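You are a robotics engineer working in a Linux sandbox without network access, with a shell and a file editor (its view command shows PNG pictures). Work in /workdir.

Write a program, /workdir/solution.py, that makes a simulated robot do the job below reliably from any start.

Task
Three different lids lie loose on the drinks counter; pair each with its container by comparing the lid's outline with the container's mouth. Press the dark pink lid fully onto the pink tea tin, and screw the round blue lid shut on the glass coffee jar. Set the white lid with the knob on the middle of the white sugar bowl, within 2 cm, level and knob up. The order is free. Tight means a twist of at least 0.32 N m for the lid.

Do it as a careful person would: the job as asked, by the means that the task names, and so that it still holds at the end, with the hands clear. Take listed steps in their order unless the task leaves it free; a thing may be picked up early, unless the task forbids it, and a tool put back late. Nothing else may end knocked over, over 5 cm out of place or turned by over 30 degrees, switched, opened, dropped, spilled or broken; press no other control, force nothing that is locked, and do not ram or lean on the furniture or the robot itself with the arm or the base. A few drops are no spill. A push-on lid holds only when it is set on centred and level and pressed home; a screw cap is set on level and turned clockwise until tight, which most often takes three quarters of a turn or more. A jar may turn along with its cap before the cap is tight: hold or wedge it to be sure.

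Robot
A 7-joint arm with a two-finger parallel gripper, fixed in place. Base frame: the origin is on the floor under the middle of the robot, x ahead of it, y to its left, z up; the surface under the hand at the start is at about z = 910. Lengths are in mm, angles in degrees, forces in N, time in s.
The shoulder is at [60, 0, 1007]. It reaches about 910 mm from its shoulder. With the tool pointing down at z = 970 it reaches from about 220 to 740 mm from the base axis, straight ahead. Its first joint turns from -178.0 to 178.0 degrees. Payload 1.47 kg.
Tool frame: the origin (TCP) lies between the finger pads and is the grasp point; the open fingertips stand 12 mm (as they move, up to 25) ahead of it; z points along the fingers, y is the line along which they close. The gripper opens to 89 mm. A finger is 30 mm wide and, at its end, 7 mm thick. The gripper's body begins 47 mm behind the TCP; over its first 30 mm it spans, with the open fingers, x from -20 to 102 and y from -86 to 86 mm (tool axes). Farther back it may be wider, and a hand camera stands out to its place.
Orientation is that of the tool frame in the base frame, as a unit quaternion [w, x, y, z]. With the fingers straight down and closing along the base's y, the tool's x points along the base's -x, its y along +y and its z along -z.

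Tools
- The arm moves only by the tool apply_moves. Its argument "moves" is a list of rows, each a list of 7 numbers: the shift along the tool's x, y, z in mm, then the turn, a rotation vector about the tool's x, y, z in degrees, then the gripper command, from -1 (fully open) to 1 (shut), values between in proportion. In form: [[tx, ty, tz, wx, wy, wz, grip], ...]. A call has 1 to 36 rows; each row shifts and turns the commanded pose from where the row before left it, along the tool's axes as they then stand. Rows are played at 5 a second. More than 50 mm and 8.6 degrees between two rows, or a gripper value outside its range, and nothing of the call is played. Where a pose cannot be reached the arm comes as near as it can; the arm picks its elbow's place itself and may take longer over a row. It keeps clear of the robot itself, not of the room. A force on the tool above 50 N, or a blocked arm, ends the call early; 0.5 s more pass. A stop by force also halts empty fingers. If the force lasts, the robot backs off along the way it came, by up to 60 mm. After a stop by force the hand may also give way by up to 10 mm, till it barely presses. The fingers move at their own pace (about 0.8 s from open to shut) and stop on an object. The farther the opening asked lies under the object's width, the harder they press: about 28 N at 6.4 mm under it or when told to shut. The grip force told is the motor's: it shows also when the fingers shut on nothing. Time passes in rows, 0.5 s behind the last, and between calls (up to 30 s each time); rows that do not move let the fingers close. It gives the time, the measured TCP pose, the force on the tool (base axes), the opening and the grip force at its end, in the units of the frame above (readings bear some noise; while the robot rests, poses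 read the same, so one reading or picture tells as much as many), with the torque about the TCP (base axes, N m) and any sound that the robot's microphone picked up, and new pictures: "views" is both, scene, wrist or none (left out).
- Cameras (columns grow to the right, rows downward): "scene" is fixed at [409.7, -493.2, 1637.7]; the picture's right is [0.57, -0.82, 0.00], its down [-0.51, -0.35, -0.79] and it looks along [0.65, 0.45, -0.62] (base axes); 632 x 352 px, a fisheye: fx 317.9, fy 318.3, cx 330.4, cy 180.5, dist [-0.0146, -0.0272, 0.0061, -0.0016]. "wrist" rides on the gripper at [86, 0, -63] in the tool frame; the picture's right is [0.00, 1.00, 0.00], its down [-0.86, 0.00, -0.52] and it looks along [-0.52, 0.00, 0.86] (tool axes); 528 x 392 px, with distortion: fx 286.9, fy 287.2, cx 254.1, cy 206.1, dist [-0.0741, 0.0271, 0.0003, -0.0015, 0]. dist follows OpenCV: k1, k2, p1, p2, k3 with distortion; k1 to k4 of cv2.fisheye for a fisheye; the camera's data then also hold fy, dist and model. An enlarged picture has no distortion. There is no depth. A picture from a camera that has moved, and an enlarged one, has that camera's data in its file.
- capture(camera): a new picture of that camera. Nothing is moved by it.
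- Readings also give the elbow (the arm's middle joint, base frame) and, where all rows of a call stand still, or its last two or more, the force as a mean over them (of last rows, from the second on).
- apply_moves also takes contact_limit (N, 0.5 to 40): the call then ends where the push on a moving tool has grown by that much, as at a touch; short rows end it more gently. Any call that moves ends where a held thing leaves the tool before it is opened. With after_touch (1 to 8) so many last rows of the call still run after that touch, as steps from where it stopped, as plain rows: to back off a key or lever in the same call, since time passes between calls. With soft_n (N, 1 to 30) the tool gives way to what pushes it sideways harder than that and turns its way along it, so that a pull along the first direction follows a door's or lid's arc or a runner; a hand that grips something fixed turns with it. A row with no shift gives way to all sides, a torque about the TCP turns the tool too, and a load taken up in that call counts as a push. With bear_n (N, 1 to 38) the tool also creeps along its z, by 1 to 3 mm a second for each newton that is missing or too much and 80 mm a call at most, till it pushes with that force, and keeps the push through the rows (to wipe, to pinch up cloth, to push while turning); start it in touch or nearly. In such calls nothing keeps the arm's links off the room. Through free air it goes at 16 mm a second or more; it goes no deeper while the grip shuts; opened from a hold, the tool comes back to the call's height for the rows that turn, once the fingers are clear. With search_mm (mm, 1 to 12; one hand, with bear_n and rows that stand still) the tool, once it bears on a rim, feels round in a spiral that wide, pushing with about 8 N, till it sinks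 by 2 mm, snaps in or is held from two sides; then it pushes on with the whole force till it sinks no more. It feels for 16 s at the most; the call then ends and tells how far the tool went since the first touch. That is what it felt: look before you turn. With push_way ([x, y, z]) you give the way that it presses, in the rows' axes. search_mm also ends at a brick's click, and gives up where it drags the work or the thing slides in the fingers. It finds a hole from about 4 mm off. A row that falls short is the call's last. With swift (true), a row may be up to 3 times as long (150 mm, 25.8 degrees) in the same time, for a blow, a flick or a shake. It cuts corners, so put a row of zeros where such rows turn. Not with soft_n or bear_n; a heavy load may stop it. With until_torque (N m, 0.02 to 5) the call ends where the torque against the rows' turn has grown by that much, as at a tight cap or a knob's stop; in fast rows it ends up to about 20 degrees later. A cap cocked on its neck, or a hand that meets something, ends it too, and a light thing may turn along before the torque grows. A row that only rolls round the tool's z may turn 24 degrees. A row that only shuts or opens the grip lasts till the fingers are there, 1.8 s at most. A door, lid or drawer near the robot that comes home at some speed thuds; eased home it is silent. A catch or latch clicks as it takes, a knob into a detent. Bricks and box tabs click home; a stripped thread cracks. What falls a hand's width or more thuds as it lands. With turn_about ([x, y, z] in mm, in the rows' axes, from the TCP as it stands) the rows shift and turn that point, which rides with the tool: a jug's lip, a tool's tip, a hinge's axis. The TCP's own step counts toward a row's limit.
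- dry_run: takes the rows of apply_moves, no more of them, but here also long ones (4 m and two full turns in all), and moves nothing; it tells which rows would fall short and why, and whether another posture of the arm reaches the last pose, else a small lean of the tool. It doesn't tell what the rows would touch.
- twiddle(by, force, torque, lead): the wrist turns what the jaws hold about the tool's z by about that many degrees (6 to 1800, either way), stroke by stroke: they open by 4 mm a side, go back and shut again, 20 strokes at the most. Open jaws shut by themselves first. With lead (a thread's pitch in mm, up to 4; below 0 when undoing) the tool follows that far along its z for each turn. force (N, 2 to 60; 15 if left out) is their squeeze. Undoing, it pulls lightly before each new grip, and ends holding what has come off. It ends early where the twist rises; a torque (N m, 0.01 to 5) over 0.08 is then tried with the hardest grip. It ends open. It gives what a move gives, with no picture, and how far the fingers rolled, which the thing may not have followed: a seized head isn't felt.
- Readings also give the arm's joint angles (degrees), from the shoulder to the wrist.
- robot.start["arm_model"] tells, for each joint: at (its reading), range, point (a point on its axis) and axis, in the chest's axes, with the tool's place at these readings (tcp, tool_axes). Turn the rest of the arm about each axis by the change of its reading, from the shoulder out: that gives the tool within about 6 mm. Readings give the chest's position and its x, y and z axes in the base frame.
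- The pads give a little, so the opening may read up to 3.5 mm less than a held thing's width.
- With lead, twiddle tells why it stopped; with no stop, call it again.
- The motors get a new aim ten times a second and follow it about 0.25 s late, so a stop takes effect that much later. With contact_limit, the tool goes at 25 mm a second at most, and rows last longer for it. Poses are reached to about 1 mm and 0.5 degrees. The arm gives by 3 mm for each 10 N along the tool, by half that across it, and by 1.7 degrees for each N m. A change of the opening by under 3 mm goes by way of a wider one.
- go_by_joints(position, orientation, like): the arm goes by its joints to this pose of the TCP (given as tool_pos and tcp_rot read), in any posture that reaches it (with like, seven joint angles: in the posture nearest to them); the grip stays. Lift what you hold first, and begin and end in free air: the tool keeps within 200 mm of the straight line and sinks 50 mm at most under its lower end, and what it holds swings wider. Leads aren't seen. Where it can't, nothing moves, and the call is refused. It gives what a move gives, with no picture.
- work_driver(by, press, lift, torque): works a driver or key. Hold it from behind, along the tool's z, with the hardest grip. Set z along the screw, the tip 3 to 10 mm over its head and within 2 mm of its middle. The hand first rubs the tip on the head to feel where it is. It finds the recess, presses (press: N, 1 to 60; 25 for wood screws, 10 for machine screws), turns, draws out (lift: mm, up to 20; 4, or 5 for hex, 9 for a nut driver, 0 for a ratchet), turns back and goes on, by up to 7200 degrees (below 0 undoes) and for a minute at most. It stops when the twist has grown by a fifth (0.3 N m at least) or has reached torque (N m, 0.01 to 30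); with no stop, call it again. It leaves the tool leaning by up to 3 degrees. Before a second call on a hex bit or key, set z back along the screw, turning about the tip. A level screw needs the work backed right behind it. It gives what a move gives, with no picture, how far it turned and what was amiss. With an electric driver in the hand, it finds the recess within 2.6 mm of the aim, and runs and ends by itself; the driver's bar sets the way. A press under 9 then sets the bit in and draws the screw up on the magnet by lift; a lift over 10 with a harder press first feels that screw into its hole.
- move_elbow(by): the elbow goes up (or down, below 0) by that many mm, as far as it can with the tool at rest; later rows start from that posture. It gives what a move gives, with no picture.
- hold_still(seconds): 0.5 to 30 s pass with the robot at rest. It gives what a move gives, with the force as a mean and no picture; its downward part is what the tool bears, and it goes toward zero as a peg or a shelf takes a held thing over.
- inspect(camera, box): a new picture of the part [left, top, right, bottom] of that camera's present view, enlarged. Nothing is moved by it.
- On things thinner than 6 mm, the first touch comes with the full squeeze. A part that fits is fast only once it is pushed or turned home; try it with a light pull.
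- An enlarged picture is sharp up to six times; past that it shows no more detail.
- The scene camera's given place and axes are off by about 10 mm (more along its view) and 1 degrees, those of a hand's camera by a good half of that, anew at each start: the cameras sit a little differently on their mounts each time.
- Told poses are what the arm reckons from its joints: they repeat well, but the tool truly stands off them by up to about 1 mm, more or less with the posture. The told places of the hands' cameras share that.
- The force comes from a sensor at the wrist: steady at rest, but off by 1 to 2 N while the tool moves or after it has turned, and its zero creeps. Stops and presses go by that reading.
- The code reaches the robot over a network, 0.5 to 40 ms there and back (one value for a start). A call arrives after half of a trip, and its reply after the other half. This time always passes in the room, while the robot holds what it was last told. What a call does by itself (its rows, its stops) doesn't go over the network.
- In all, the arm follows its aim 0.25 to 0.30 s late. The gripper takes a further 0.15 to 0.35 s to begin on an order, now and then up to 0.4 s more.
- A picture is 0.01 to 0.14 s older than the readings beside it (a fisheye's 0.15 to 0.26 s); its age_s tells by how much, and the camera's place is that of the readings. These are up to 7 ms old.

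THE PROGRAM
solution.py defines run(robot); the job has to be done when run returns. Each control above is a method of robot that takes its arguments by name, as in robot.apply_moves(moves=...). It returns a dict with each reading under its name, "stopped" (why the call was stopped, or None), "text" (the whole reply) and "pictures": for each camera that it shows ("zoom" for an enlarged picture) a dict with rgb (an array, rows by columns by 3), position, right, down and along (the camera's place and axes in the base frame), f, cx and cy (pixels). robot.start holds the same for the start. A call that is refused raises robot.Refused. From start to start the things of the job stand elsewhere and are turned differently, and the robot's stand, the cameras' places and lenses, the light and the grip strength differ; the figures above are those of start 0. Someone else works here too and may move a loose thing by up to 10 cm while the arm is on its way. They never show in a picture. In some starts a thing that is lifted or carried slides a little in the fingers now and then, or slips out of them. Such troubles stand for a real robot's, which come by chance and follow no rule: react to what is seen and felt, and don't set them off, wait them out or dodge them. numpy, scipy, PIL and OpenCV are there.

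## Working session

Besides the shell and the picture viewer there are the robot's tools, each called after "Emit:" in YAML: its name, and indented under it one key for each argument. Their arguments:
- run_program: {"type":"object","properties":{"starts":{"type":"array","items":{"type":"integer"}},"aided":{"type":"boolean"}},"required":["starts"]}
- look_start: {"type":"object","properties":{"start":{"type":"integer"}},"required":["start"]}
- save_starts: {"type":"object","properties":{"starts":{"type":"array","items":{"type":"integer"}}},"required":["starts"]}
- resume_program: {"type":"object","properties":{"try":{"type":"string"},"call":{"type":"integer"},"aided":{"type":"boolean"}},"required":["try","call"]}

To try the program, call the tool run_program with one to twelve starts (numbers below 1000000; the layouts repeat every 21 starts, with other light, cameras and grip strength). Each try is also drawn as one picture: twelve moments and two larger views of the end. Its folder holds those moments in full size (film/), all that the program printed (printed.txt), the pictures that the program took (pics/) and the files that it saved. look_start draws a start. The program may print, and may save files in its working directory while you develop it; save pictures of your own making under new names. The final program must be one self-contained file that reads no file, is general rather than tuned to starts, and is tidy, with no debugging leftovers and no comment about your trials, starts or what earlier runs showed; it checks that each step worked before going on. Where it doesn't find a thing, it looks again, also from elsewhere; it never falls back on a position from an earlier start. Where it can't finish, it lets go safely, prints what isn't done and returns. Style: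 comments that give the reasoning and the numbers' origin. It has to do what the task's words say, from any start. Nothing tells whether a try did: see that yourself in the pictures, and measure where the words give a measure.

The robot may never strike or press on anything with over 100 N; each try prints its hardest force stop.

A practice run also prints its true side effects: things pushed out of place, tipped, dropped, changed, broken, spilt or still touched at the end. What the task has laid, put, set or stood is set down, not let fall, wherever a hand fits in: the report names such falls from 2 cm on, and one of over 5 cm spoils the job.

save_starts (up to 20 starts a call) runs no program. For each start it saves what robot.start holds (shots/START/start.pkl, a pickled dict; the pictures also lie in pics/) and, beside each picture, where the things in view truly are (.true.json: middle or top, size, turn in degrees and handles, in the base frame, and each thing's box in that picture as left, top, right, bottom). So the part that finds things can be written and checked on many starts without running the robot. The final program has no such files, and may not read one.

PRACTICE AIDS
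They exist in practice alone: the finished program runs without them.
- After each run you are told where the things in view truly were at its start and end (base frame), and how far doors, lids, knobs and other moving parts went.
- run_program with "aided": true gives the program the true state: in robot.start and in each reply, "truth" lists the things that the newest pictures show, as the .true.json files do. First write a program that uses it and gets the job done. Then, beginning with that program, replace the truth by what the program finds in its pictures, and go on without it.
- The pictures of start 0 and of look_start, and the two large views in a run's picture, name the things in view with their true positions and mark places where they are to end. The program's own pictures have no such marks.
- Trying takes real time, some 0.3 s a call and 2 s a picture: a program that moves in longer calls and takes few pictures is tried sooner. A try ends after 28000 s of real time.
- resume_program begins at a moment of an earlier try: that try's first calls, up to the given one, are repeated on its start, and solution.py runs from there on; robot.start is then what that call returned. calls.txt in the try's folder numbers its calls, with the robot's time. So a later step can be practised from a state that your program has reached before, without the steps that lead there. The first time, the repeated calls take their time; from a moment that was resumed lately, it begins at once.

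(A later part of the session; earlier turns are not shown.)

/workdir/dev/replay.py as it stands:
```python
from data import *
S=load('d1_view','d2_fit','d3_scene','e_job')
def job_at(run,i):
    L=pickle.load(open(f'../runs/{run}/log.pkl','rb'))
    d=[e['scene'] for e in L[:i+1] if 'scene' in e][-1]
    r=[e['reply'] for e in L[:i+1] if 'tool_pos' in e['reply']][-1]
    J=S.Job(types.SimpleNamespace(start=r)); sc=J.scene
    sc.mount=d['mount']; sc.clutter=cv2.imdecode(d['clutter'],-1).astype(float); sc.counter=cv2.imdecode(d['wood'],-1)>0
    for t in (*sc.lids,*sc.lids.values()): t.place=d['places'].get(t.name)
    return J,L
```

```bash
cd /workdir && cat src/d2_fit.py src/d3_scene.py
```

```text
# ---------------------------------------------------------------------------------------------- outlines

# Weights on the colour channels that make a thing's usual step against the wood about 1.
PINKER, BLUER, WHITER = (0, 0, 3.0), (0, -1.0, 0), (1.0, -2.0, 0)


def catalogue():
    """The containers, each with the lid that matches its mouth. The rings were measured in wrist pictures."""
    bowl = Thing("sugar bowl", 65, 89, 0, 0, ("grey", 40, 32),
                 [([(64.2, 34.9)], (-2.5, 0, 0)), ([(0, 28), (19, 41), (30, 44.9), (37, 44.8), (64.7, 39)], WHITER)])
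    white = Thing("white lid", 36, 78, 18, 16, ("grey", 10, 28), [([(7.2, 39.5), (9, 39.1)], WHITER)], seat=58)
    tin = Thing("tea tin", 113, 74, 73, 34, ("dark", 112, 25),
                [([(112.2, 35.2)], (-1.0, 0, 0)), ([(0, 37.3), (95, 37.5), (113, 36.5)], (0.5, -2, 3))], square=True)
    pink = Thing("pink lid", 18, 82, 81.5, 15, ("pink", 12, 28), [([(-3.5, 37.9), (16.6, 37.5)], PINKER)], square=True, seat=98)
    jar = Thing("coffee jar", 163, 80, 60.5, 27, ("coffee", 85, 20),
                [([(161.7, 29.4)], (-2.5, -3, 0)), ([(161.7, 27.2)], (2.5, 3, 0)), ([(3, 37), (110, 38.2), (161, 29.4)], (-1.5, -1.5, 0))])
    blue = Thing("blue lid", 26, 66, 65, 22, ("blue", 15, 22), [([(-2.3, 32.1), (24.3, 31.1)], BLUER)], seat=141)
    return {bowl: white, tin: pink, jar: blue}


def glass_jug():
    """Not part of the job, but tall and so clear that only its rim gives it away."""
    return Thing("jug", 210, 120, 0, 0, ("line", 210, 50), [([(210, 52)], (-4, 0, 0)), ([(210, 48)], (4, 0, 0))])


class Outline:
    """Points along a thing's outlines in one view, with their outward normals in the picture."""

    def __init__(self, view, thing, place, count=60):
        points, normals, steps = [], [], []
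        for rings, step in thing.edges:
            body = thing.points(rings)
            body = np.column_stack([body, view.project(placed(body, place))])
            hull = cv2.convexHull(np.float32(body[:, 3:]), returnPoints=False)[:, 0]
            loop = body[np.append(hull, hull[0])]
            length = np.append(0, np.cumsum(np.linalg.norm(np.diff(loop[:, 3:], axis=0), axis=1)))
            loop = np.column_stack([np.interp(np.arange(count) * length[-1] / count, length, column) for column in loop.T])
            across = (np.roll(loop, -1, 0) - np.roll(loop, 1, 0))[:, :2:-1] * [1, -1]
            points.append(loop[:, :3])
            normals.append(across / (np.linalg.norm(across, axis=1, keepdims=True) + 1e-9))
            steps += [step] * count
        self.view, self.points, self.normals, self.steps = view, np.vstack(points), np.vstack(normals), np.float32(steps)
        self.scale = view.focal[0] / np.linalg.norm(place[:3] - view.position)          # pixels per mm

    def pixels(self, place):
        return self.view.project(placed(self.points, place))

    def contrast(self, pixels, span):
        """The colour step across the outline at a table of pixels (a row for each point), and what of it is in view."""
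        inner, outer = (pixels + side * span * self.normals[:, None] for side in (-1, 1))
        step = ((sample(self.view.colour, inner) - sample(self.view.colour, outer)) * self.steps[:, None]).sum(axis=-1)
        seen = (sample(self.view.seen, inner) > 0.99) & (sample(self.view.seen, outer) > 0.99)
        return step * seen, seen


def in_view(views, place):
    return [view for view in views if (np.abs(view.project(place[:3]) / view.middle - 1) < 1.05).all()]


def scan(views, thing, place, reach, turns=(0,)):
    """The best match on a grid of level shifts and of turns."""
    ticks = np.linspace(-reach, reach, 17)
    shifts = np.array([(x, y, 0) for x in ticks for y in ticks])
    options = []
    for turn in turns:
        turned, votes = place + [0, 0, 0, turn, 0, 0], np.zeros(len(shifts))
        for view in views:
            line = Outline(view, thing, turned, 32)
            pixels = view.project(placed(line.points, turned)[:, None] + shifts)
            votes += np.clip(line.contrast(pixels, max(1.3, line.scale * reach / 10))[0], -0.3, 0.8).sum(axis=0)
        options.append((votes.max(), shifted(turned, shifts[votes.argmax()])))
    return best(options)[1]


def fit(views, thing, start, freedom, reaches=(5, 3, 2, 2)):
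    """Moves a thing's outlines onto the nearest colour steps, looking so many pixels to both sides each round.

    The rows of freedom are the ways in which its place may change, each as long as is plausible.
    """
    freedom, amount = np.asarray(freedom, float), np.zeros(len(freedom))
    for reach in reaches:
        place, offsets = start + amount @ freedom, np.linspace(-1.5 * reach, 1.5 * reach, 31)
        rows, gaps = [np.eye(len(freedom))], [-amount]
        for view in views:
            line = Outline(view, thing, place)
            pixels = line.pixels(place)
            steps, seen = line.contrast(pixels[:, None] + offsets[:, None] * line.normals[:, None], 1.2)
            column, strength = steepest(steps * np.exp(-(offsets / reach) ** 2 / 3))
            gap = offsets[0] + column * (offsets[1] - offsets[0])
            weight = np.sqrt(ramp(strength, 0.1, 0.5) / (1 + (3 * gap / reach) ** 2)) * seen.all(axis=1)
            slopes = [((line.pixels(place + 0.01 * way) - pixels) * line.normals).sum(axis=1) / 0.01 for way in freedom]
            rows.append(np.transpose(slopes) * weight[:, None])
            gaps.append(gap * weight)
        amount = amount + np.linalg.lstsq(np.vstack(rows), np.concatenate(gaps), rcond=None)[0]
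    return start + amount @ freedom


def match(views, thing, place, unseen=0.0):
    """The share of a thing's outlines that the pictures bear out. If less than half shows, the rest counts as `unseen`."""
    found, due = 0.0, 0
    for view in views:
        line = Outline(view, thing, place)
        steps, seen = line.contrast(line.pixels(place)[:, None], 1.5)
        found, due = found + ramp(steps, 0.1, 0.45).sum(), due + seen.sum()
    missing = max(30 * len(thing.edges) - due, 0)
    return (found + unseen * missing) / (due + missing)


def locate(views, thing, place, reach, turns=(-8, 0, 8)):
    """An upright thing's place near a guess, and how well it matches there."""
    views = in_view(views, place)
    place = scan(views, thing, place, reach, turns if thing.square else (0,))
    place = scan(views, thing, place, reach / 2.5)
    place = fit(views, thing, place, 10 * np.eye(6)[[0, 1, 3] if thing.square else [0, 1]])
    return match(views, thing, place), place


def locate_tumbled(views, lid, middle):
    """A lid's place near a point, however it lies: fits from all round the sphere, of which the best few are polished."""
    views, freedom = in_view(views, middle), np.diag([10, 10, 10, 10, 20, 20])
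    reach = 12 * np.mean([view.focal[0] / np.linalg.norm(middle - view.position) for view in views] or 1)
    tilts = [(0, 0)] + [tilt * unit(axis) for tilt in (45, 90, 135) for axis in range(0, 360, 60)]
    options = []
    for tilt, yaw in product(tilts, (0, 45) if lid.square else (0,)):
        place = fit(views, lid, np.array([*middle, yaw, *tilt]), freedom, reach * np.array([1.5, 1, 1, 0.6, 0.4, 0.3]))
        options.append((match(views, lid, place), place))
    places = [fit(views, lid, place, freedom) for _, place in sorted(options, key=lambda option: -option[0])[:4]]
    return best((match(views, lid, place), place) for place in places)


def locate_held(view, lid, expected):
    """A held lid's place. The pads fix it sideways, but it may have slid and swivelled between them."""
    x, y, z = view.tool[1].T
    freedom = [[*4 * x, 0, 0, 0], [*y, 0, 0, 0], [*6 * z, 0, 0, 0], [0, 0, 0, 0, *3 * y[:2]]]
    places = [fit([view], lid, shifted(expected, slide * z), freedom, (12, 8, 5, 3, 2, 2)) for slide in (0, -6, 6, -12, 12)]
    return best((match([view], lid, place), place) for place in places)


def laid_out(views, name, height):
    """Each view's colour laid onto the map at a height, and what of the map it sees."""
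    pixels = [view.project(plane(MAP, height)) for view in views]
    seen = np.array([sample(view.seen, at) for view, at in zip(views, pixels)])
    return np.array([sample(blur(view.looks(name), 1), at) for view, at in zip(views, pixels)]) * seen, seen


def spots(views, thing, foot, region, count=6):
    """The likeliest places for a thing: where the views agree on its colour along a ring, but not round that."""
    name, height, ring = thing.colour
    colour, seen = laid_out(views, name, foot + height)
    reach = np.hypot(*np.mgrid[-16:17, -16:17]) * CELL
    inner, outer = (np.exp(-((reach - r) / 4) ** 2) for r in (ring, thing.width / 2 + 15))
    votes = cv2.filter2D(colour.sum(axis=0) / (seen.sum(axis=0) + 0.3), -1, inner / inner.sum() - outer / outer.sum())
    return islice(cheapest(np.where(region & (votes > 0.1), -votes, np.inf), 40), count)


def search(views, thing, foot, region):
    """Matches and places of an upright thing at its likeliest spots in a region."""
    return [locate(views, thing, thing.standing(xy, 0, foot), 25, range(0, 90, 10)) for xy in spots(views, thing, foot, region)]


def counter_of(views):
    """The counter on the map: the convex hull of the largest patch of wood."""
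    wood, seen = laid_out(views, "wood", 0)
    labels, _ = ndimage.label(ndimage.binary_opening(wood.sum(axis=0) > 0.6 * seen.sum(axis=0), np.ones((5, 5))))
    largest = np.argmax(np.bincount(labels.ravel(), minlength=2)[1:]) + 1
    return convex(labels == largest)


def convex(mask):
    hull = np.zeros(mask.shape, np.uint8)
    if mask.any():
        cv2.fillConvexPoly(hull, cv2.convexHull(cv2.findNonZero(np.uint8(mask))), 1)
    return hull > 0


# ---------------------------------------------------------------------------------------------- the scene

class Scene:
    """What is known of the counter: where the six things are, and how high everything else stands."""

    def __init__(self, arm):
        self.arm = arm
        self.lids = catalogue()
        self.bowl, self.tin, self.jar = self.lids
        self.mount = None                                  # the camera mount's error, once it is measured
        self.clutter = np.zeros(MAP_X.shape)
        self.counter = np.zeros(MAP_X.shape, bool)
        self.uncluttered = np.zeros(MAP_X.shape, bool)     # where, at some time, there were no other things

    def look(self):
        picture = self.arm.robot.capture(camera="wrist")["pictures"]["wrist"]
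        return View(picture, self.arm, np.zeros(6) if self.mount is None else self.mount)

    def found(self):
        return [thing for thing in (*self.lids, *self.lids.values()) if thing.place is not None]

    def update(self, views):
        """Finds everything anew in a survey's views. What does not show is left without a place."""
        self.counter = counter_of(views)
        region = self.counter.copy()
        for container in self.lids:
            container.place = self.find_container(views, container, region)
            if container.place is not None:
                region &= ~footprint(container, 5)
        for container, lid in self.lids.items():
            lid.place = self.find_lid(views, container, region)
        self.clutter = np.maximum(self.carve(views), self.jug_heights(views, region))
        for thing in self.found():
            self.clutter[footprint(thing, 8)] = 0
        self.uncluttered |= self.counter & (self.clutter == 0)

    def find_container(self, views, container, region):
        """Looks for a container both open and with its lid on."""
        lid = self.lids[container]
        raised = [([(lid.seat + height, half) for height, half in rings], step) for rings, step in lid.edges]
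        name, height, ring = lid.colour
        covered = replace(container, edges=container.edges[-1:] + raised, colour=(name, lid.seat + height, ring))
        least = {self.bowl: 0.66, self.tin: 0.55, self.jar: 0.3}[container]     # glass has only faint outlines
        options = [option for option in search(views, container, 0, region) if option[0] > least]
        options += [option for option in search(views, covered, 0, region) if option[0] > 0.66]
        if not options and container.place is not None:
            # With a lid askew on it, it looks like neither; but its body still shows.
            body = locate(views, replace(container, edges=container.edges[-1:]), container.place, 20)
            options = [body] if body[0] > least else []
        return best(options)[1]

    def find_lid(self, views, container, region):
        """Looks for a lid upright on the counter or on its container and, failing that, lying anyhow."""
        lid = self.lids[container]
        options = search(views, lid, 0, region)
        if container.place is not None:
            score, place = locate(views, lid, lid.standing(container.xy, container.yaw, lid.seat), 10)
            if container is self.bowl:
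                # White on white, the bowl's rim passes for the lid's edge. What tells is whether the mouth shows.
                score = 1 - match(views, replace(container, edges=container.edges[:1]), container.place)
            options.append((score + 0.1, place))                               # the container hides some outline
        if best(options)[0] < 0.9:
            for xy in spots(views, lid, 12, region, 3):
                score, place = locate_tumbled(views, lid, plane(xy, 22))
                if region[cells(place)] and -10 < replace(lid, place=place).foot < 35:
                    options.append((score - 0.03, place))
        # Where something else has stood all along, such as the paper cup, a middling match is not enough.
        score, place = best((score - 0.35 * (not self.uncluttered[cells(place)]), place) for score, place in options)
        return place if score > 0.5 else None

    def refine(self, thing):
        """Measures a thing's place anew from close by."""
        view = self.look()
        score, place = locate([view], thing, thing.place, 20, (0,) if thing.tilt > 10 else (-8, 0, 8))
        self.arm.robot.tag("refine " + thing.name, thing, place, score)  # DEV
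        if score < (0.4 if thing is self.jar else 0.5):
            raise Setback(f"the {thing.name} is not where it was")
        thing.place = place

    def in_hand(self, container, expected):
        """The place of a lid that is held over its container, after making sure that this is still there."""
        view, lid = self.look(), self.lids[container]
        score, place = locate_held(view, lid, expected)
        self.arm.robot.tag("held " + lid.name, lid, place, score)  # DEV
        if score < 0.4:
            raise Setback(f"the {lid.name} does not sit right in the fingers")
        view.fill(view.seen, placed(1.1 * lid.body(), place), 0)
        if match([view], container, container.place, unseen=0.3) < 0.18:
            raise Setback(f"the {container.name} has moved")
        return place

    def covered(self, container):
        """Whether a container's lid was last seen level on its mouth."""
        lid = self.lids[container]
        return (container.place is not None and lid.place is not None and lid.tilt < 8
                and np.linalg.norm(lid.xy - container.xy) < 8 and abs(lid.top - lid.home_top) < 0.35 * (container.height - lid.seat))

    def carve(self, views):
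        """A height map of the other things: a column is as high as no view sees the counter through it."""
        layers = []
        for view in views:
            unexplained = view.seen.copy()
            for thing in self.found():
                rings = [(height, thing.width / 2 + 7) for height in (0, thing.height + 4)]
                view.fill(unexplained, placed(thing.points(rings), thing.place), 0)
            wood = cv2.morphologyEx(view.looks("wood"), cv2.MORPH_OPEN, np.ones((4, 4)))
            # The kitchen scale is flat, and the only black thing that is wider than a container.
            black = np.float32(ndimage.binary_fill_holes(blur(view.looks("dark"), 1) > 0.25))
            flat = np.maximum(wood, cv2.morphologyEx(black, cv2.MORPH_OPEN, cv2.getStructuringElement(cv2.MORPH_ELLIPSE, (57, 57))))
            layers.append(np.dstack([unexplained, blur(wood, 1) * unexplained, blur(flat, 1) * unexplained]))
        heights, solid = np.zeros(MAP_X.shape), self.counter.copy()
        for height in (0, *range(30, 280, 10)):
            seen, wood, flat = np.moveaxis(sum(sample(layer, view.project(plane(MAP, height)))
                                               for view, layer in zip(views, layers)), 2, 0)
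            solid &= flat < 0.3 + 0.2 * seen if height else wood < np.minimum(seen - 0.5, 0.9)
            solid = ndimage.binary_opening(ndimage.binary_fill_holes(solid), np.ones((3, 3)))
            heights[solid] = max(height + 10, 22)
        heights = ndimage.grey_dilation(heights, 5 * np.ones(2, int)) * (distance_to(heights > 0) < 6)
        # Right under the lookouts, the views tell little about height; things there count as no higher than the jar.
        heights = np.where(radius(MAP) < 480, np.minimum(heights, self.jar.height), heights)
        # Whatever lies beyond the counter, seen from the robot, counts as wall.
        heights[~convex(self.counter | (radius(MAP) < 500))] = CEILING - COUNTER
        return heights

    def jug_heights(self, views, region):
        jug = glass_jug()
        score, jug.place = best(search(views, jug, 0, region))
        if score > 0.45:
            # The handle, an arc 55 to 92 mm from the axis, is greyer than what is round it.
            ways = unit(np.arange(0, 360, 10)).T
            arcs = np.array([plane(jug.xy + out * ways, height) for out, height in ((55, 175), (75, 168), (92, 140), (92, 100), (65, 68))])
            votes = np.zeros(len(ways))
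            for view in views:
                greyer = cv2.morphologyEx(blur(view.colour[..., 1], 1), cv2.MORPH_BLACKHAT, np.ones((19, 19)))
                votes += [2, 1, 1, 1, 1] @ sample(blur(np.minimum(greyer, 0.2) * view.seen, 1.5), view.project(arcs))
            handle = jug.xy + 80 * ways[votes.argmax()]
            covered = footprint(jug) | (np.linalg.norm(MAP - handle, axis=-1) < 30)
            return jug.height * covered
        return 0.0

    def heights(self, *without):
        heights = self.clutter.copy()
        for thing in self.found():
            if thing not in without:
                heights = np.maximum(heights, footprint(thing) * (thing.top - COUNTER))
        return heights
```

```bash
cd /workdir && sed -n 1,330p src/e_job.py
```

```text
# ---------------------------------------------------------------------------------------------- the job

HOVER = 45.0                       # from this far back along the tool, a thing shows whole between the fingers
SKIM = 12.0                        # the jar is carried only this far above the counter, so it cannot fall far
NEAR_HOME = 40.0                   # it is put back at least this near to its place; 5 cm are allowed
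STROKE = 120                       # the hand's turn in one stroke on the cap
LAST_BEARING = 78.0                # farther left, the raised arm would meet the robot's own camera mast
CARRY_LEANS = (5, 15, 25, 35, 45, 55, 65)
LID_LEANS = (0, 10, 20, 30, 40, 50)
LOW_LEANS = (-35, -20, 0, 20, 40, 55)      # beyond these, the camera or the wrist would meet the counter
ATTEMPTS = 6                       # setbacks allowed for each container


def ring_pose(toward, out, height, lean=0.0, turn=0.0):
    return np.array([*(SHOULDER[:2] + out * unit(toward)), COUNTER + height, toward + turn, lean])


def lookouts(offset):
    """Poses in front of the wall cabinets that by turns show the counter up to the wall and from its front edge on."""
    poses = [ring_pose(toward, *((345, 465, 61), (330, 420, 50))[index % 2])
             for index, toward in enumerate(np.arange(LAST_BEARING - offset, -150, -16))]
    return [ring_pose(LAST_BEARING - 4, 330, 420, 50, turn=25)] + poses


def perch(toward, turn=0.0):
    """An upright pose above all loose things, on the way between the lookouts and the counter."""
    return ring_pose(toward, 380, 240, turn=turn)


def handle(thing):
    """The point between the pads at which a thing is taken, and its width there."""
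    if thing.tilt > 60 and thing.grip_width < thing.width / 2:             # the knob is out of reach: take the disc
        return placed(UP * -9, thing.place), thing.width
    return placed(UP * (thing.height / 2 - thing.grip_depth + 10), thing.place), thing.grip_width


def grasp_pose(thing, heading, lean):
    """The pose at which the fingers' lowest corner is 10 mm below the handle, and their ends straddle it."""
    (point, width), tilt = handle(thing), np.radians(lean)
    tip = tip_length(width)
    z = max(point[2] - 10, COUNTER + 3) + tip * np.cos(tilt) + 15 * abs(np.sin(tilt))      # a finger is 30 mm wide
    return np.array([*(point[:2] - unit(heading) * max(tip - 14, 0) * np.sin(tilt)), z, heading, lean])


def backed(pose, by=HOVER):
    return shifted(pose, -by * tool_axes(pose)[:, 2])


def above(thing, heading, lean):
    return backed(np.array([*thing.xy, thing.top, heading, lean]))


def tips_over(lid, opening, heading, lean):
    """The pose with the fingertips 10 mm above a lid's middle."""
    pose = np.array([*lid.xy, lid.top + 10, heading, lean])
    return shifted(pose, -tool_axes(pose) @ lowest_tip(opening, lean))


def headings(thing):
    """The headings at which the fingers meet a thing squarely, with the last joint well inside its range."""
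    toward, axes = bearing(thing.xy), attitude(thing.place)
    if thing.square:
        flats = [axis for axis in axes.T[:2] if abs(axis[2]) < np.abs(axes[2, :2]).min() + 0.15]
        turns = [np.degrees(np.arctan2(axis[1], axis[0])) + side - toward for axis in flats for side in (-90, 90)]
    elif 15 < thing.tilt < 165:
        turns = np.degrees(np.arctan2(axes[1, 2], axes[0, 2])) - toward + np.array([0, 180])
    else:
        turns = range(-150, 151, 15)
    return [toward + turn for turn in sorted(map(wrap, turns), key=abs) if abs(turn) <= 160]


def pitch(place, heading):
    """The lean at which the hand, with this heading, would stand square on a thing's top."""
    normal = attitude(place)[:, 2]
    return np.degrees(np.arctan2(-normal[:2] @ unit(heading), normal[2]))


def merit(gap, pose):
    """Ranks poses: clearance counts up to 35 mm, then an unturned and upright hand."""
    return min(gap, 35.0) - 0.08 * abs(pose[3] - bearing(pose)) - 0.15 * abs(pose[4]) if gap > 4 else -np.inf


def require_seen(*things):
    for thing in things:
        if thing.place is None:
            raise Setback(f"the {thing.name} is not to be seen")


class Job:
    def __init__(self, robot):
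        self.arm = Arm(robot)
        self.scene = Scene(self.arm)
        self.surveys = 0
        self.held = None               # the thing in the fingers
        self.taken_at = None           # the pose at which it was taken
        self.handled = set()           # lids that have been in the hand, and so may lie any way up
        self.jar_home = None           # where the jar stood before it was brought nearer
        self.closed = set()            # containers whose lids have been checked
        self.setbacks = dict.fromkeys(self.scene.lids, 0)

    # ---- looking round

    def swing(self, goal):
        """Goes to a pose on an arc round the shoulder."""
        start, end = ([bearing(p), radius(p), p[2] - COUNTER, p[4], p[3] - bearing(p)] for p in (self.arm.pose, goal))
        self.arm.move(*[ring_pose(*p) for p in np.linspace(start, end, 2 + int(abs(end[0] - start[0]) / 6))[1:]])

    def look_from(self, pose):
        """Takes a picture at a lookout, or from as near to it as the arm gets.

        The elbow sticks out behind the shoulder there. Where it would meet the robot's own camera mast, the
        hand goes farther out and lower, which draws the elbow in.
        """
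        for out in (0, 40, 80):
            with suppress(Setback):
                for toward in (bearing(self.arm.pose), bearing(pose))[out == 0:]:
                    self.swing(ring_pose(toward, radius(pose) + out, pose[2] - COUNTER - 1.2 * out, pose[4] - out / 8,
                                         pose[3] - bearing(pose)))
                break
        return self.scene.look()

    def survey(self):
        """Looks at the whole counter from above, each time from other bearings."""
        arm, scene = self.arm, self.scene
        here = min(bearing(arm.pose), LAST_BEARING)
        if arm.pose[2] < perch(here)[2] + 20:
            self.travel(perch(here))
        elif abs(arm.pose[4]) < 10:
            self.swing(np.array([*arm.pose[:3], bearing(arm.pose), 0.0]))      # unwind the hand before it leans
            arm.raise_elbow()
        left = dict(enumerate(lookouts(5 * self.surveys % 16)))
        self.surveys += 1
        views, wanted = [], list(left)
        while wanted:
            views.append(self.look_from(left.pop(min(wanted, key=lambda stop: abs(left[stop][3] - arm.pose[3])))))
            counter = counter_of(views)
            known = counter.sum() * CELL ** 2 > 300 ** 2                       # a smaller patch may be anything brown
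            wanted = [stop for stop, pose in left.items() if not known or counter[cells(ring_pose(pose[3], 500, 0))]]
        if scene.mount is None:
            if not counter.any():
                raise Setback("the counter is not to be seen")
            # Views with the hand rolled tell the mount's shift from its turn.
            facing = bearing(MAP[counter][radius(MAP[counter]).argmin()])
            self.swing(perch(bearing(arm.pose)))
            rolled = []
            for turn in (0, 60, 120, -60, -120):
                self.swing(perch(facing, turn))
                rolled.append(scene.look())
            scene.mount = calibrate(views + rolled)
        scene.update(views)
        arm.robot.scene(scene)  # DEV

    # ---- moving and grasping

    def space(self, *without):
        if self.held not in self.scene.lids.values():
            return Space(self.scene.heights(*without))
        load = (placed(self.held.body()[::3], self.held.place) - self.taken_at[:3]) @ tool_axes(self.taken_at)
        return Space(self.scene.heights(self.held, *without), handle(self.held)[1], load)

    def travel(self, goal):
        arm = self.arm
        if arm.pose[2] > perch(0)[2] + 100:
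            self.swing(perch(bearing(arm.pose)))
        arm.move(*self.space().route(arm.pose, goal), step=30.0 if self.held else 45.0)
        arm.raise_elbow()

    def grasps(self, thing, leans, way=(), beneath=None):
        """The grasps of a thing with their merits, for which the hand also has to stay clear along a way."""
        space, options = self.space(thing, beneath), []
        for heading, lean in product(headings(thing), leans):
            pose = grasp_pose(thing, heading, lean)
            gap = space.clearance([pose, backed(pose, HOVER / 2), backed(pose)])
            if len(way) and gap > 0:
                gap = min(gap, space.clearance([shifted(pose, shift + UP * SKIM) for shift in way], handle(thing)[1]))
            options.append((merit(gap, pose), pose))
        return [option for option in options if option[0] > -np.inf]

    def hover(self, thing, pose):
        """Goes to a pose over a thing and follows it until two looks agree. Returns the pose then."""
        self.travel(pose)
        planned = thing.xy
        for _ in range(4):
            before = thing.place
            self.scene.refine(thing)
            if np.linalg.norm(thing.xy - planned) > 20:
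                raise Setback(f"the {thing.name} has moved")
            change = thing.place - before
            pose = pose + [*change[:3], change[3] * attitude(before)[2, 2], 0]
            if np.linalg.norm(change[:2]) < 3:
                return pose
            self.arm.move(pose)
        raise Setback(f"the {thing.name} does not stand still")

    def take(self, thing, pose):
        arm = self.arm
        if pose is None:
            raise Setback(f"there is no room to take the {thing.name}")
        pose = backed(self.hover(thing, backed(pose)), -HOVER)
        arm.settle(backed(pose, 35))
        if arm.move(pose, step=5.0, touch=5.0):
            raise Setback(f"the hand touched something on its way to the {thing.name}")
        arm.tare()
        width = arm.grip(0.0)
        if abs(width - handle(thing)[1]) > 4:              # the pads give by up to 3.5 mm
            raise Setback(f"the fingers shut to {width:.0f} mm on the {thing.name}")
        self.held, self.taken_at = thing, pose
        self.handled.add(thing)

    def held_place(self):
        """Where the held thing is now, if it has not slid."""
        turn = self.arm.axes @ tool_axes(self.taken_at).T
        return place_of(self.arm.position + turn @ (self.held.place[:3] - self.taken_at[:3]), turn @ attitude(self.held.place))

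    def release(self):
        """Opens the fingers and draws them straight back, as far as the arm reaches under the wall cabinets."""
        arm = self.arm
        arm.ease()
        arm.grip(OPEN)
        self.held = None
        headroom = (CEILING - 52 - arm.pose[2]) / np.cos(np.radians(arm.pose[4])) - WRIST_ALONG
        by = max((by for by in range(5, 46, 5) if by <= headroom and in_reach(backed(arm.pose, by - 5))), default=0)
        arm.move(backed(arm.pose, by), step=12.0)
        arm.sync()

    def lower(self, depth, force=3.0):
        """Goes down until it touches; returns the TCP's height there."""
        if not self.arm.move(shifted(self.arm.pose, -UP * depth), step=2.0, touch=force):
            raise Setback("nothing was felt where a touch was due")
        return self.arm.position[2]

    def let_go(self):
        """After a setback: sets down what is held, a lid where it was taken, and gets the hand clear."""
        arm = self.arm
        arm.tare()
        if self.held and arm.holds():
            with suppress(Setback):
                if self.held in self.scene.lids.values():
                    arm.move(shifted(arm.pose, UP * 20), step=7.0)
                    self.travel(shifted(self.taken_at, UP * 20))
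            with suppress(Setback):
                if arm.holds():
                    self.lower(arm.pose[2] - self.taken_at[2] + 15)
        self.release()

    # ---- bringing the jar within reach of the upright tool

    def screw_merit(self, space, xy):
        """How well the cap could be set on and turned with the jar at a place, and about which heading."""
        jar, options = self.scene.jar, []
        for heading in bearing(xy) + np.arange(-75, 76, 15):
            over = np.array([*xy, jar.top + 35, heading, 0.0])
            strokes = [over + [0, 0, -20, turn, 0] for turn in range(-STROKE // 2, STROKE // 2 + 1, 15)]
            options.append((merit(space.clearance([shifted(over, UP * 15), shifted(over, -UP * 35), *strokes]), over), heading))
        return max(options)

    def jar_handle(self):
        """The jar is carried by its rim, or by its cap once that is on."""
        return self.scene.lids[self.scene.jar] if self.scene.covered(self.scene.jar) else self.scene.jar

    def carry(self, cost, worth):
        """Carries the jar to a cheap spot on a map of costs that is also worth something, as low as there is a way."""
        scene, jar, part = self.scene, self.scene.jar, self.jar_handle()
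        heights = np.where(scene.counter, scene.heights(jar, part), np.inf)
        room = distance_to(heights > 0) - outer_radius(jar)
        for over in (0, 28, 120):                          # over nothing, over the scale and lids, over the tin
            lanes, options = Lanes(jar, heights, over), []
            total = np.where(room >= 6, cost(lanes.cost, room), np.inf)
            for spot in islice(cheapest(total, 20), 40):
                way, value = lanes.to(spot), worth(spot)
                grasps = self.grasps(part, CARRY_LEANS, way, jar) if value > 0 else []
                if grasps:
                    options.append((value + best(grasps)[0] - total[cells(spot)], (best(grasps)[1], way)))
                if len(options) == 8:
                    break
            if options:
                return self.move_jar(*best(options)[1])
        raise Setback(f"there is no way to carry the {jar.name}")

    def move_jar(self, grasp, way):
        arm, jar, part = self.arm, self.scene.jar, self.jar_handle()
        planned = jar.xy
        self.take(part, grasp)
        self.held = jar
        if self.jar_home is None:
            self.jar_home = part.xy
        lifted = shifted(arm.pose, UP * SKIM)
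        arm.move(lifted, step=4.0)
        if arm.load()[2] > -2.5:                           # half its weight
            raise Setback(f"the {jar.name} did not come up with the hand")
        poses = [shifted(lifted, shift + [*planned - part.xy, 0]) for shift in way]
        if arm.move(*poses, step=10.0, touch=5.0):
            if way[0][2] > 0 and arm.holds():              # it cannot be set down on what it is lifted over
                passed = np.argmin([np.linalg.norm(pose - arm.pose) for pose in poses])
                arm.move(*poses[:passed][::-1], lifted, step=10.0)
            raise Setback(f"the {jar.name} touched something or slipped on its way")
        self.lower(SKIM + 12)
        part.place = shifted(part.place, np.append(arm.position[:2] - lifted[:2], 0.0))
        self.release()
        self.scene.refine(part)
        jar.place = jar.standing(part.xy)

    def bring_near(self, jar):
        """Makes sure that the upright tool can work on the jar."""
        cap = self.scene.lids[jar]
        if self.screw_merit(self.space(jar, cap), jar.xy)[0] > 5 and radius(jar.xy) < UPRIGHT_REACH + 8:
            return
        if self.scene.covered(jar):
            self.lay_down(jar)                             # a loose cap is in the way of the grip on the rim
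        # Keep room round the jar, and leave room for the hand that is to take its cap.
        crowding = np.maximum(150 - np.linalg.norm(MAP - cap.xy, axis=-1), 0)
        crowding[(radius(MAP) > UPRIGHT_REACH - 15) | (radius(MAP) < 380)] = np.inf
        space = self.space(jar, cap)
        self.carry(lambda length, room: 0.2 * (length + crowding) + 0.8 * np.maximum(35 - room, 0),
                   lambda spot: self.screw_merit(space, spot)[0] - 8)

    def put_back(self, jar):
        """Returns the jar to where it stood, or as near to that as there is room."""
        require_seen(jar)
        off = np.linalg.norm(MAP - self.jar_home, axis=-1)
        off[off > NEAR_HOME - 6] = np.inf
        self.carry(lambda length, room: off + 1.5 * np.maximum(20 - room, 0) + 0.03 * length, lambda spot: 1.0)

    # ---- setting the lids on

    def approach(self, container):
        """The grasp of a container's lid, and the heading with which it is then set on.

        A far container is reached by leaning the hand, and so that the lid stays level, it is taken with that lean.
        """
```

```bash
cd /workdir && sed -n 331,700p src/e_job.py; cat src/z_dev.py
```

```text
        lid = self.scene.lids[container]
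        space, options = self.space(container, lid), [(-np.inf, (None, None))]
        for lean in LID_LEANS:
            value, grasp = best(self.grasps(lid, [lean]))
            for heading in headings(container) if grasp is not None else ():
                over = np.array([*container.xy, grasp[2] - lid.foot + container.height + 22, heading, lean])
                gap = space.clearance([over, shifted(over, -UP * 35), above(container, heading, lean)])
                options.append((value + merit(gap, over) - 0.6 * lean, (grasp, heading)))
        return best(options)[1]

    def set_on(self, container):
        """Fetches a container's lid and leaves it level and centred in, or over, the mouth."""
        arm, scene, lid = self.arm, self.scene, self.scene.lids[container]
        grasp, heading = self.approach(container)
        if grasp is None:
            self.lay_down(container)
            raise Setback(f"the {lid.name} had to be moved to where the hand has room")
        if container is scene.tin:
            arm.heard = ""
        lean = grasp[4]
        heading = self.hover(container, above(container, heading, lean))[3]
        self.take(lid, grasp)
        arm.move(shifted(arm.pose, UP * 25), step=13.0, rest=0)
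        drop = self.taken_at[2] - (lid.top - lid.height)
        self.travel(np.array([*container.xy, container.top + drop + 22, heading, lean]))
        # The lid may have slid on the way, so it is aligned by where it shows in the fingers now.
        place = scene.in_hand(container, self.held_place())
        pose = np.array([*container.xy, container.top + lid.height / 2 + 5, heading, lean - pitch(place, heading)])
        offset = tool_axes(pose) @ arm.axes.T @ (place[:3] - arm.position)
        self.sink(container, shifted(pose, -offset), lid.home_top - lid.height / 2 - offset[2])
        lid.place = lid.standing(container.xy, container.yaw, lid.seat)
        self.release()

    def sink(self, container, pose, home):
        """Lowers the held lid from a pose until the TCP is nearly at the height `home`.

        There is only about 1 mm of play. Where a lid lands on the rim, a light push shows in the wrist's torque
        on which side it bears. A skirt has to go toward that side, the plug of the bowl's lid away from it.
        """
        arm, lid = self.arm, self.scene.lids[container]
        for _ in range(10):
            arm.settle(pose)
            arm.tare()
            for _ in range(3):
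                high = self.lower(arm.pose[2] - home + 12) - home
                arm.robot.say(f"sink {lid.name} {high:.1f}")  # DEV
                if high < 0.55 * (container.height - lid.seat):
                    return
                arm.nudge(-UP * GIVE * 7)
                load = arm.load()
                arm.robot.say(f"F{load[2]:.0f} cop{(1000 * load[[4, 3]] * [-1, 1] / max(load[2], 3)).round()}")  # DEV
                if load[2] > 3:                            # else it has slid off the rim, and can go on down
                    break
            side = np.array([-load[4], load[3], 0.0]) * (-1 if container is self.scene.bowl else 1)
            pose = shifted(pose, 0.8 * side / max(np.linalg.norm(side), 0.05))
            arm.ease()
        raise Setback(f"the {lid.name} does not find the mouth")

    # ---- making them fast

    def fingertips_on(self, lid, opening, heading, lean=0.0):
        """Sets both fingertips on a lid's top; returns by how much that stands higher than when it is home."""
        arm = self.arm
        over = tips_over(lid, opening, heading, lean)
        arm.settle(over)
        arm.grip(opening)
        arm.tare()
        return self.lower(20) - over[2] + 10 + lid.top - lid.home_top

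    def press_lid(self, tin):
        """Presses the lid home with the fingertips. It snaps as it goes in, by about 1.3 mm and at under 30 N."""
        arm, lid = self.arm, self.scene.lids[tin]
        space = self.space(tin, lid)
        poses = [tips_over(lid, 44.0, heading, lean) for heading, lean in product(headings(lid), LID_LEANS)]
        value, pose = best((merit(space.clearance([shifted(p, -UP * 14), backed(p, 20)]), p), p) for p in poses)
        if value == -np.inf:
            raise Setback(f"there is no room to press the {lid.name}")
        pose = self.hover(lid, backed(pose, 10))
        for force in (30.0, 38.0, 38.0):
            high = self.fingertips_on(lid, 44.0, *pose[3:])
            if high > 7:
                raise Setback(f"the {lid.name} sits high on the rim")
            for push in (12.0, 22.0, force, force, force):
                arm.comply(push)
                arm.robot.say(f"{arm.load()[:3].round().astype(int)}{arm.heard}")  # DEV
            arm.robot.say(f"press {high:.1f} {pose[3] - bearing(pose):.0f}/{pose[4]:.0f}")  # DEV
            self.release()
            self.scene.refine(lid)
            if "snap" in arm.heard:
                return
        if high > 2:
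            raise Setback(f"the {lid.name} does not go home")

    def screw_lid(self, jar):
        """Turns the cap with the fingertips pressed on its top: the same push holds the jar on the counter.

        The thread runs at 0.06 N m and then stiffens by 0.02 N m a degree. Under 45 N (the arm stops at 50) the
        jar stands firm up to about 0.4 N m. That much is aimed for, and never less than 0.35, which exceeds
        the 0.32 asked for by three times the readings' noise.
        """
        arm, lid, snug, enough = self.arm, self.scene.lids[jar], False, 0.40
        heading = self.screw_merit(self.space(jar, lid), jar.xy)[1]
        self.hover(lid, above(jar, heading, 0.0))
        for _ in range(8):
            high = self.fingertips_on(lid, 28.0, heading + STROKE / 2) - lid.home_top
            if high > 7:
                raise Setback(f"the {lid.name} sits high on the neck")
            arm.comply(14.0)
            arm.comply(28.0)
            twists, turned = [0.0], 0
            while turned < STROKE and max(twists) < 0.42 and not (snug and max(twists[-3:]) < max(twists)):
                turn = 3 if snug else 10
                arm.comply(45.0 if snug else 28.0, turn)
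                twists.append(arm.load()[5])
                snug, turned = snug or twists[-1] > 0.14, turned + turn
            arm.robot.say(f"screw {high:.1f} " + " ".join(f"{100 * t:.0f}" for t in twists if t > 0.1))  # DEV
            self.release()
            self.scene.refine(lid)
            # A loose cap stands 3 mm high and sinks by 4.3 mm a turn; one that is tight higher up is jammed.
            if max(twists) >= enough and high - 4.3 * turned / 360 < 2.2:
                return
            snug = max(twists[-3:]) > 0.14
            enough = max(enough - 0.025 * (max(twists) > 0.3), 0.35)
        raise Setback(f"the {lid.name} does not get tight")

    # ---- lids that have fallen

    def examine(self, container):
        """Finds out from close by how a container's lid lies."""
        scene, lid = self.scene, self.scene.lids[container]
        space, views = self.space(), []
        for turn in (-70, 0, 70):
            poses = [backed(np.array([*lid.xy, lid.top, bearing(lid.xy) + turn * (1 - lean / 80), lean]), by)
                     for by, lean in product((70, 45, 120, 170), (0, 20, 40))]
            for pose in islice((pose for pose in poses if space.clearance([pose]) > 15), 1):
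                self.travel(pose)
                views.append(scene.look())
        score, place = locate_tumbled(views, lid, lid.place[:3])
        self.arm.robot.tag("examine " + lid.name, lid, place, score)  # DEV
        if score < 0.5:
            raise Setback(f"the {lid.name} is not where it was")
        # The outline is the same either way up. On its edge, a lid is taken to face as before; else a touch tells.
        normal = attitude(place)[:, 2]
        on_edge = abs(normal[2]) < 0.5
        lid.place = place if normal @ (attitude(lid.place)[:, 2] if on_edge else UP) > 0 else lid.overturned(place)
        if not on_edge and not self.feel_top(container):
            lid.place = lid.overturned(lid.place)
        self.arm.robot.say(f"examine {lid.name} {score:.2f} tilt {lid.tilt:.0f} foot {lid.foot:.1f}")  # DEV
        if lid.tilt < 5:
            foot = lid.place[2] - lid.height / 2 - COUNTER
            lid.place = lid.standing(lid.xy, lid.yaw, foot if foot > 5 else 0.0)

    def feel_top(self, container):
        """Feels with shut fingers where a lid's top or knob should be; if it is there, that also gives its height."""
        arm, lid = self.arm, self.scene.lids[container]
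        space, options = self.space(lid, self.beneath(container)), []
        for heading, lean in product(headings(lid), LOW_LEANS):
            pose = backed(np.array([*placed(UP * lid.height / 2, lid.place), heading, lean]), tip_length(0))
            value = merit(space.clearance([backed(pose, 10), backed(pose, 25)]), pose)
            options.append((value - abs(lean - pitch(lid.place, heading)), pose))
        value, pose = best(options)
        if value == -np.inf:
            raise Setback(f"there is no room to feel for the {lid.name}")
        self.travel(backed(pose, 25))
        arm.grip(2.0)
        touched = arm.move(backed(pose, -6), step=2.0, touch=2.5)
        if touched and lid.tilt < 5 and pose[4] == 0:
            lid.place = shifted(lid.place, UP * (arm.position[2] - pose[2]))
        arm.move(backed(pose, 25), step=12.0)
        arm.grip(OPEN)
        return touched

    def beneath(self, container):
        """The container, if its lid lies on it in any way."""
        return container if self.scene.lids[container].place[2] > container.top - 12 else None

    def lay_down(self, container):
        """Takes a container's lid as it lies and sets it on a free spot, turned as far toward upright as can be."""
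        arm, lid = self.arm, self.scene.lids[container]
        options = [(-np.inf, (None, 0))]
        for (value, grasp), lean in product(self.grasps(lid, LOW_LEANS, beneath=self.beneath(container)), range(-35, 56, 5)):
            askew = abs(wrap(pitch(lid.place, grasp[3]) + lean - grasp[4]))
            options.append((value - askew - 0.2 * abs(lean), (grasp, lean)))
        grasp, lean = best(options)[1]
        # Half a metre out, the hand can lean both ways.
        heights = self.scene.heights(lid)
        room = np.minimum(distance_to(heights > 40), distance_to((heights > 0) | ~self.scene.counter) + 50)
        cost = 0.1 * np.linalg.norm(MAP - lid.xy, axis=-1) - np.minimum(room, 130)
        cost[(np.abs(radius(MAP) - 470) > 50) | (room < 80)] = np.inf
        space = self.space(lid)
        for spot in cheapest(cost):
            pose = np.array([*spot, COUNTER + 30, bearing(spot), lean])
            if space.clearance([pose, backed(pose), shifted(pose, UP * 55)]) > 10:
                self.take(lid, grasp)
                arm.move(shifted(arm.pose, UP * 30), step=10.0)
                self.travel(shifted(pose, UP * 55))
                self.lower(75)
                lid.place = self.held_place()
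                return self.release()
        raise Setback(f"there is no free spot for the {lid.name}")

    def make_ready(self, container):
        """Sees to it that a lid lies upright where the hand can take it, or else properly on its container."""
        lid = self.scene.lids[container]
        for _ in range(6):
            if lid in self.handled or lid.tilt > 0:
                self.examine(container)
            if self.scene.covered(container):
                return
            if lid.tilt == 0 and not self.beneath(container) and self.grasps(lid, LID_LEANS):
                return
            self.lay_down(container)
        raise Setback(f"the {lid.name} does not come to lie upright")

    # ---- the order of things

    def close(self, container):
        scene, lid = self.scene, self.scene.lids[container]
        require_seen(container, lid)
        self.closed.discard(container)
        self.make_ready(container)
        if container is scene.jar:
            self.bring_near(container)
        if not scene.covered(container):
            self.set_on(container)
        if container is scene.bowl:
            scene.refine(lid)
        else:
            (self.press_lid if container is scene.tin else self.screw_lid)(container)
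            container.place = container.standing(lid.xy, lid.yaw)
        self.closed.add(container)
        if self.astray(container):
            self.put_back(container)

    def astray(self, container):
        """Whether this is the jar, and it has yet to be put back."""
        return (container is self.scene.jar and self.jar_home is not None
                and (container.place is None or np.linalg.norm(container.xy - self.jar_home) > NEAR_HOME))

    def is_open(self, container):
        return not (container in self.closed and self.scene.covered(container))

    def next_step(self):
        """The container that has given the least trouble, and what is due for it. One that is given up still goes back."""
        for container in sorted(self.setbacks, key=self.setbacks.get):
            if self.is_open(container) and self.setbacks[container] < ATTEMPTS:
                return container, self.close
            if self.astray(container) and self.setbacks[container] < ATTEMPTS + 3:
                return container, self.put_back
        return None, None


def run(robot):
    job = Job(robot)
    for _ in range(4 * ATTEMPTS):
        container = None
        try:
            job.survey()                                   # the last one is the final check
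            container, step = job.next_step()
            if not step:
                break
            step(container)
        except (Setback, robot.Refused) as why:
            print(f"Setback: {why}")
            robot.say(f"@{len(robot.log)}")  # DEV
            if container:
                job.setbacks[container] += 1
            with suppress(Setback, robot.Refused):
                job.let_go()
    for container in job.setbacks:
        if job.is_open(container):
            print(f"Not done: the {container.name} is not closed")
        if job.astray(container):
            print(f"Not done: the {container.name} is not back in its place")


# ---- development wrapper: records every call
import pickle as _pickle, time as _time, traceback as _tb
class _Rec:
    def __init__(s,r):
        s._r=r; s.start=r.start; s.Refused=r.Refused; s.log=[]; s.truth={}; s._note('start',{},r.start)
    def _note(s,name,kw,o):
        for t in o.get('truth') or []:
            n=t['name']
            if n=='lid': n='blue' if t['size'][0]<70 else 'pink'
            s.truth[n]=t
        d=dict(o)
        if d.get('pictures'): d['pictures']={k:{**p,'rgb':cv2.imencode('.png',p['rgb'])[1]} for k,p in d['pictures'].items() if k!='scene'}
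        s.log.append({'call':name,'kw':kw,'reply':d,'tags':[],'truth':dict(s.truth),'stack':[f.name for f in _tb.extract_stack()[-8:-2]]}); return o
    def tag(s,t,thing=None,place=None,score=None): s.log[-1]['tags'].append(t); s.log[-1]['est']=(place,score)
    def say(s,t): print(t,end='; '); s.log[-1].setdefault('say',[]).append(t)
    def scene(s,sc): s.log[-1]['scene']=dict(mount=sc.mount,places={t.name:t.place for t in sc.found()},clutter=cv2.imencode('.png',np.uint16(sc.clutter))[1],wood=cv2.imencode('.png',np.uint8(sc.counter))[1])
    def __getattr__(s,name):
        f=getattr(s._r,name)
        return lambda **kw: s._note(name,kw,f(**kw))
_run=run
def run(robot):
    r=_Rec(robot)
    try: _run(r)
    except Exception: print(_tb.format_exc()[-900:]); r.hold_still(seconds=2); r.capture(camera='wrist')
    finally: _pickle.dump(r.log,open('log.pkl','wb')); print('cpu',round(_time.process_time())); print('\n'*1800)
```

```bash
cd /workdir && cat dev/sub.py dev/ps.sh dev/pr.sh && cat dev/plansim.py
```

```text
def sub(f,*pairs):
    s=open('/workdir/src/'+f).read()
    for a,b in pairs:
        assert s.count(a)==1,(f,s.count(a),a); s=s.replace(a,b)
    open('/workdir/src/'+f,'w').write(s)
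def cut(f,a,b,new):
    s=open('/workdir/src/'+f).read(); i=s.index(a); j=s.index(b,i) if b else len(s)
    open('/workdir/src/'+f,'w').write(s[:i]+new+s[j:])
#!/bin/bash
cd /workdir/dev; export OMP_NUM_THREADS=1; (timeout 570 python3 plansim.py "list($1)[0::2]" $2 > a.txt 2>&1 & timeout 570 python3 plansim.py "list($1)[1::2]" $2 > b.txt 2>&1; wait); cat a.txt b.txt | cut -c1-330
#!/bin/bash
# print the output of the last N runs
for d in $(ls -d /workdir/runs/* | sort -V | tail -${1:-1}); do echo "== $d"; sed -e "s/\"joints allow a turn about the tool's z of\": \[[^]]*\],\? \?//" -e 's/\.0\b//g' -e 's/, /,/g' -e 's/  {}//' -e "s/{'mean force': [^}]*\],\?}//" -e 's/; the commanded pose now.*//' $d/printed.txt | grep -v "^ *$" | cut -c1-${2:-330}; done
from replay import *
import sys,time,io,contextlib
R=pickle.load(open('layouts.pkl','rb'))
class FA(S.Arm):
    def put(s,p): s.pose=np.array(p,float); s.position=s.pose[:3].copy(); s.axes=s.aim_axes=S.tool_axes(s.pose); s.reading['opening']=s.w
    def move(s,*goals,step=40,rest=1,touch=None):
        for g in goals:
            for p in S.between(s.pose,g,20,6.5):
                w=S.wrist_and_elbow(p)[0]
                if np.linalg.norm(w-S.SHOULDER)>642: raise S.Setback('OUT OF REACH '+sys._getframe(1).f_code.co_name)
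                s.put(p)
        return False
    def sync(s):
        if not hasattr(s,'pose'): s.w=89; S.Arm0.sync(s)
    def raise_elbow(s): pass
    def tare(s): pass
    def ease(s): pass
    def comply(s,*a): s.heard='snap'
    def load(s): return np.array([0,0,-5,0,0,.5])
    def grip(s,o): s.opening=o; s.w=s.reading['opening']=o or s.expect; return s.w
S.Arm0=S.Arm; S.Arm=FA
class FJ(S.Job):
    def __init__(s,robot):
        super().__init__(robot); sc=s.scene; d=robot.d; robot.job=s
        sc.clutter=cv2.imdecode(d['clutter'],-1).astype(float); sc.counter=S.convex(cv2.imdecode(d['wood'],-1)>0); sc.clutter=np.where(S.radius(S.MAP)<480,np.minimum(sc.clutter,163),sc.clutter)
        for t in (*sc.lids,*sc.lids.values()): t.place=robot.places[t.name].copy()
        for t in sc.found(): sc.clutter[S.footprint(t,8)]=0
        sc.refine=lambda t:None; sc.in_hand=lambda c,e:e
    def survey(s): s.travel(S.perch(min(S.bearing(s.arm.pose),78))); s.arm.put(S.perch(s.arm.robot.a+np.random.choice([-45,30])))
    def examine(s,c): pass
    def let_go(s):
        import traceback; print('<'+'/'.join(f.name for f in traceback.extract_tb(sys.exc_info()[2])[1:])+'>',end=''); super().let_go()
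    def take(s,t,p): s.arm.expect=S.handle(t)[1]; super().take(t,p); print(f'[{t.name[:6]} {p[3]-S.bearing(p):.0f}/{p[4]:.0f}]',end='')
    def lower(s,depth,force=3): s.arm.put([*s.arm.pose[:2],s.taken_at[2] if s.held else s.arm.pose[2]-10,*s.arm.pose[3:]]); return s.arm.pose[2]
    def sink(s,c,pose,home): s.arm.move(pose); s.arm.put([*pose[:2],home,*pose[3:]])
S.Job=FJ
def scene(seed):
    n=seed%21; r=R[n]; P={k:v.copy() for k,v in r['scene']['places'].items()}; g=np.random.default_rng(seed)
    if seed>=2100:
        T={t.name:t for t in things(S).values()}; free=S.distance_to(cv2.imdecode(r['scene']['clutter'],-1)>0); inside=S.distance_to(~S.convex(cv2.imdecode(r['scene']['wood'],-1)>0))
        k='sugar bowl' if seed<4200 else g.choice(list(P)); p0=P[k][:2].copy()
        for _ in range(500):
            P[k][:2]=p0+g.uniform(55,100)*S.unit(g.uniform(0,360))
            if all(np.linalg.norm(P[k][:2]-P[b][:2])>S.outer_radius(T[k])+S.outer_radius(T[b])+10 for b in P if b!=k) and min(free[S.cells(P[k])],inside[S.cells(P[k])])>S.outer_radius(T[k])+8: break
        else: P[k][:2]=p0
    elif seed>=21:
        T={t.name:t for t in things(S).values()}; free=S.distance_to(cv2.imdecode(r['scene']['clutter'],-1)>0)
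        box={'tea tin':(-25,265,50,370),'coffee jar':(-10,335,185,505),'sugar bowl':(-160,140,230,540),'white lid':(-190,0,375,560)}
        while True:
            for k,b in box.items(): P[k][:2]=r['o']+r['A'].T@[g.uniform(*b[:2]),g.uniform(*b[2:])]
            P['tea tin'][3]=g.uniform(0,90)
            if all(np.linalg.norm(P[a][:2]-P[b][:2])>S.outer_radius(T[a])+S.outer_radius(T[b])+(10 if 'pink' in a+b else 26) for a,b in S.combinations(P,2)) and all(free[S.cells(P[k])]>S.outer_radius(T[k])+20 for k in box) and S.radius(P['coffee jar'])<815 and S.radius(P['tea tin'])<770: break
    return types.SimpleNamespace(start=dict(r['reply']),d=r['scene'],places=P,a=r['a'],Refused=KeyError,say=lambda t:None,log=[],tag=lambda *a:None)
if __name__=='__main__':
  S.ATTEMPTS=2
  for seed in eval(sys.argv[1]):
    np.random.seed(seed); rb=scene(seed); t=time.time(); f=io.StringIO()
    with contextlib.redirect_stdout(f): S.run(rb)
    o=f.getvalue()
    if 'Setback' in o or len(sys.argv)>2: print(seed,f'{time.time()-t:.0f}s',o.replace('\n','; ').replace('Setback: ','!').replace('there is no ','no '),flush=True)
```

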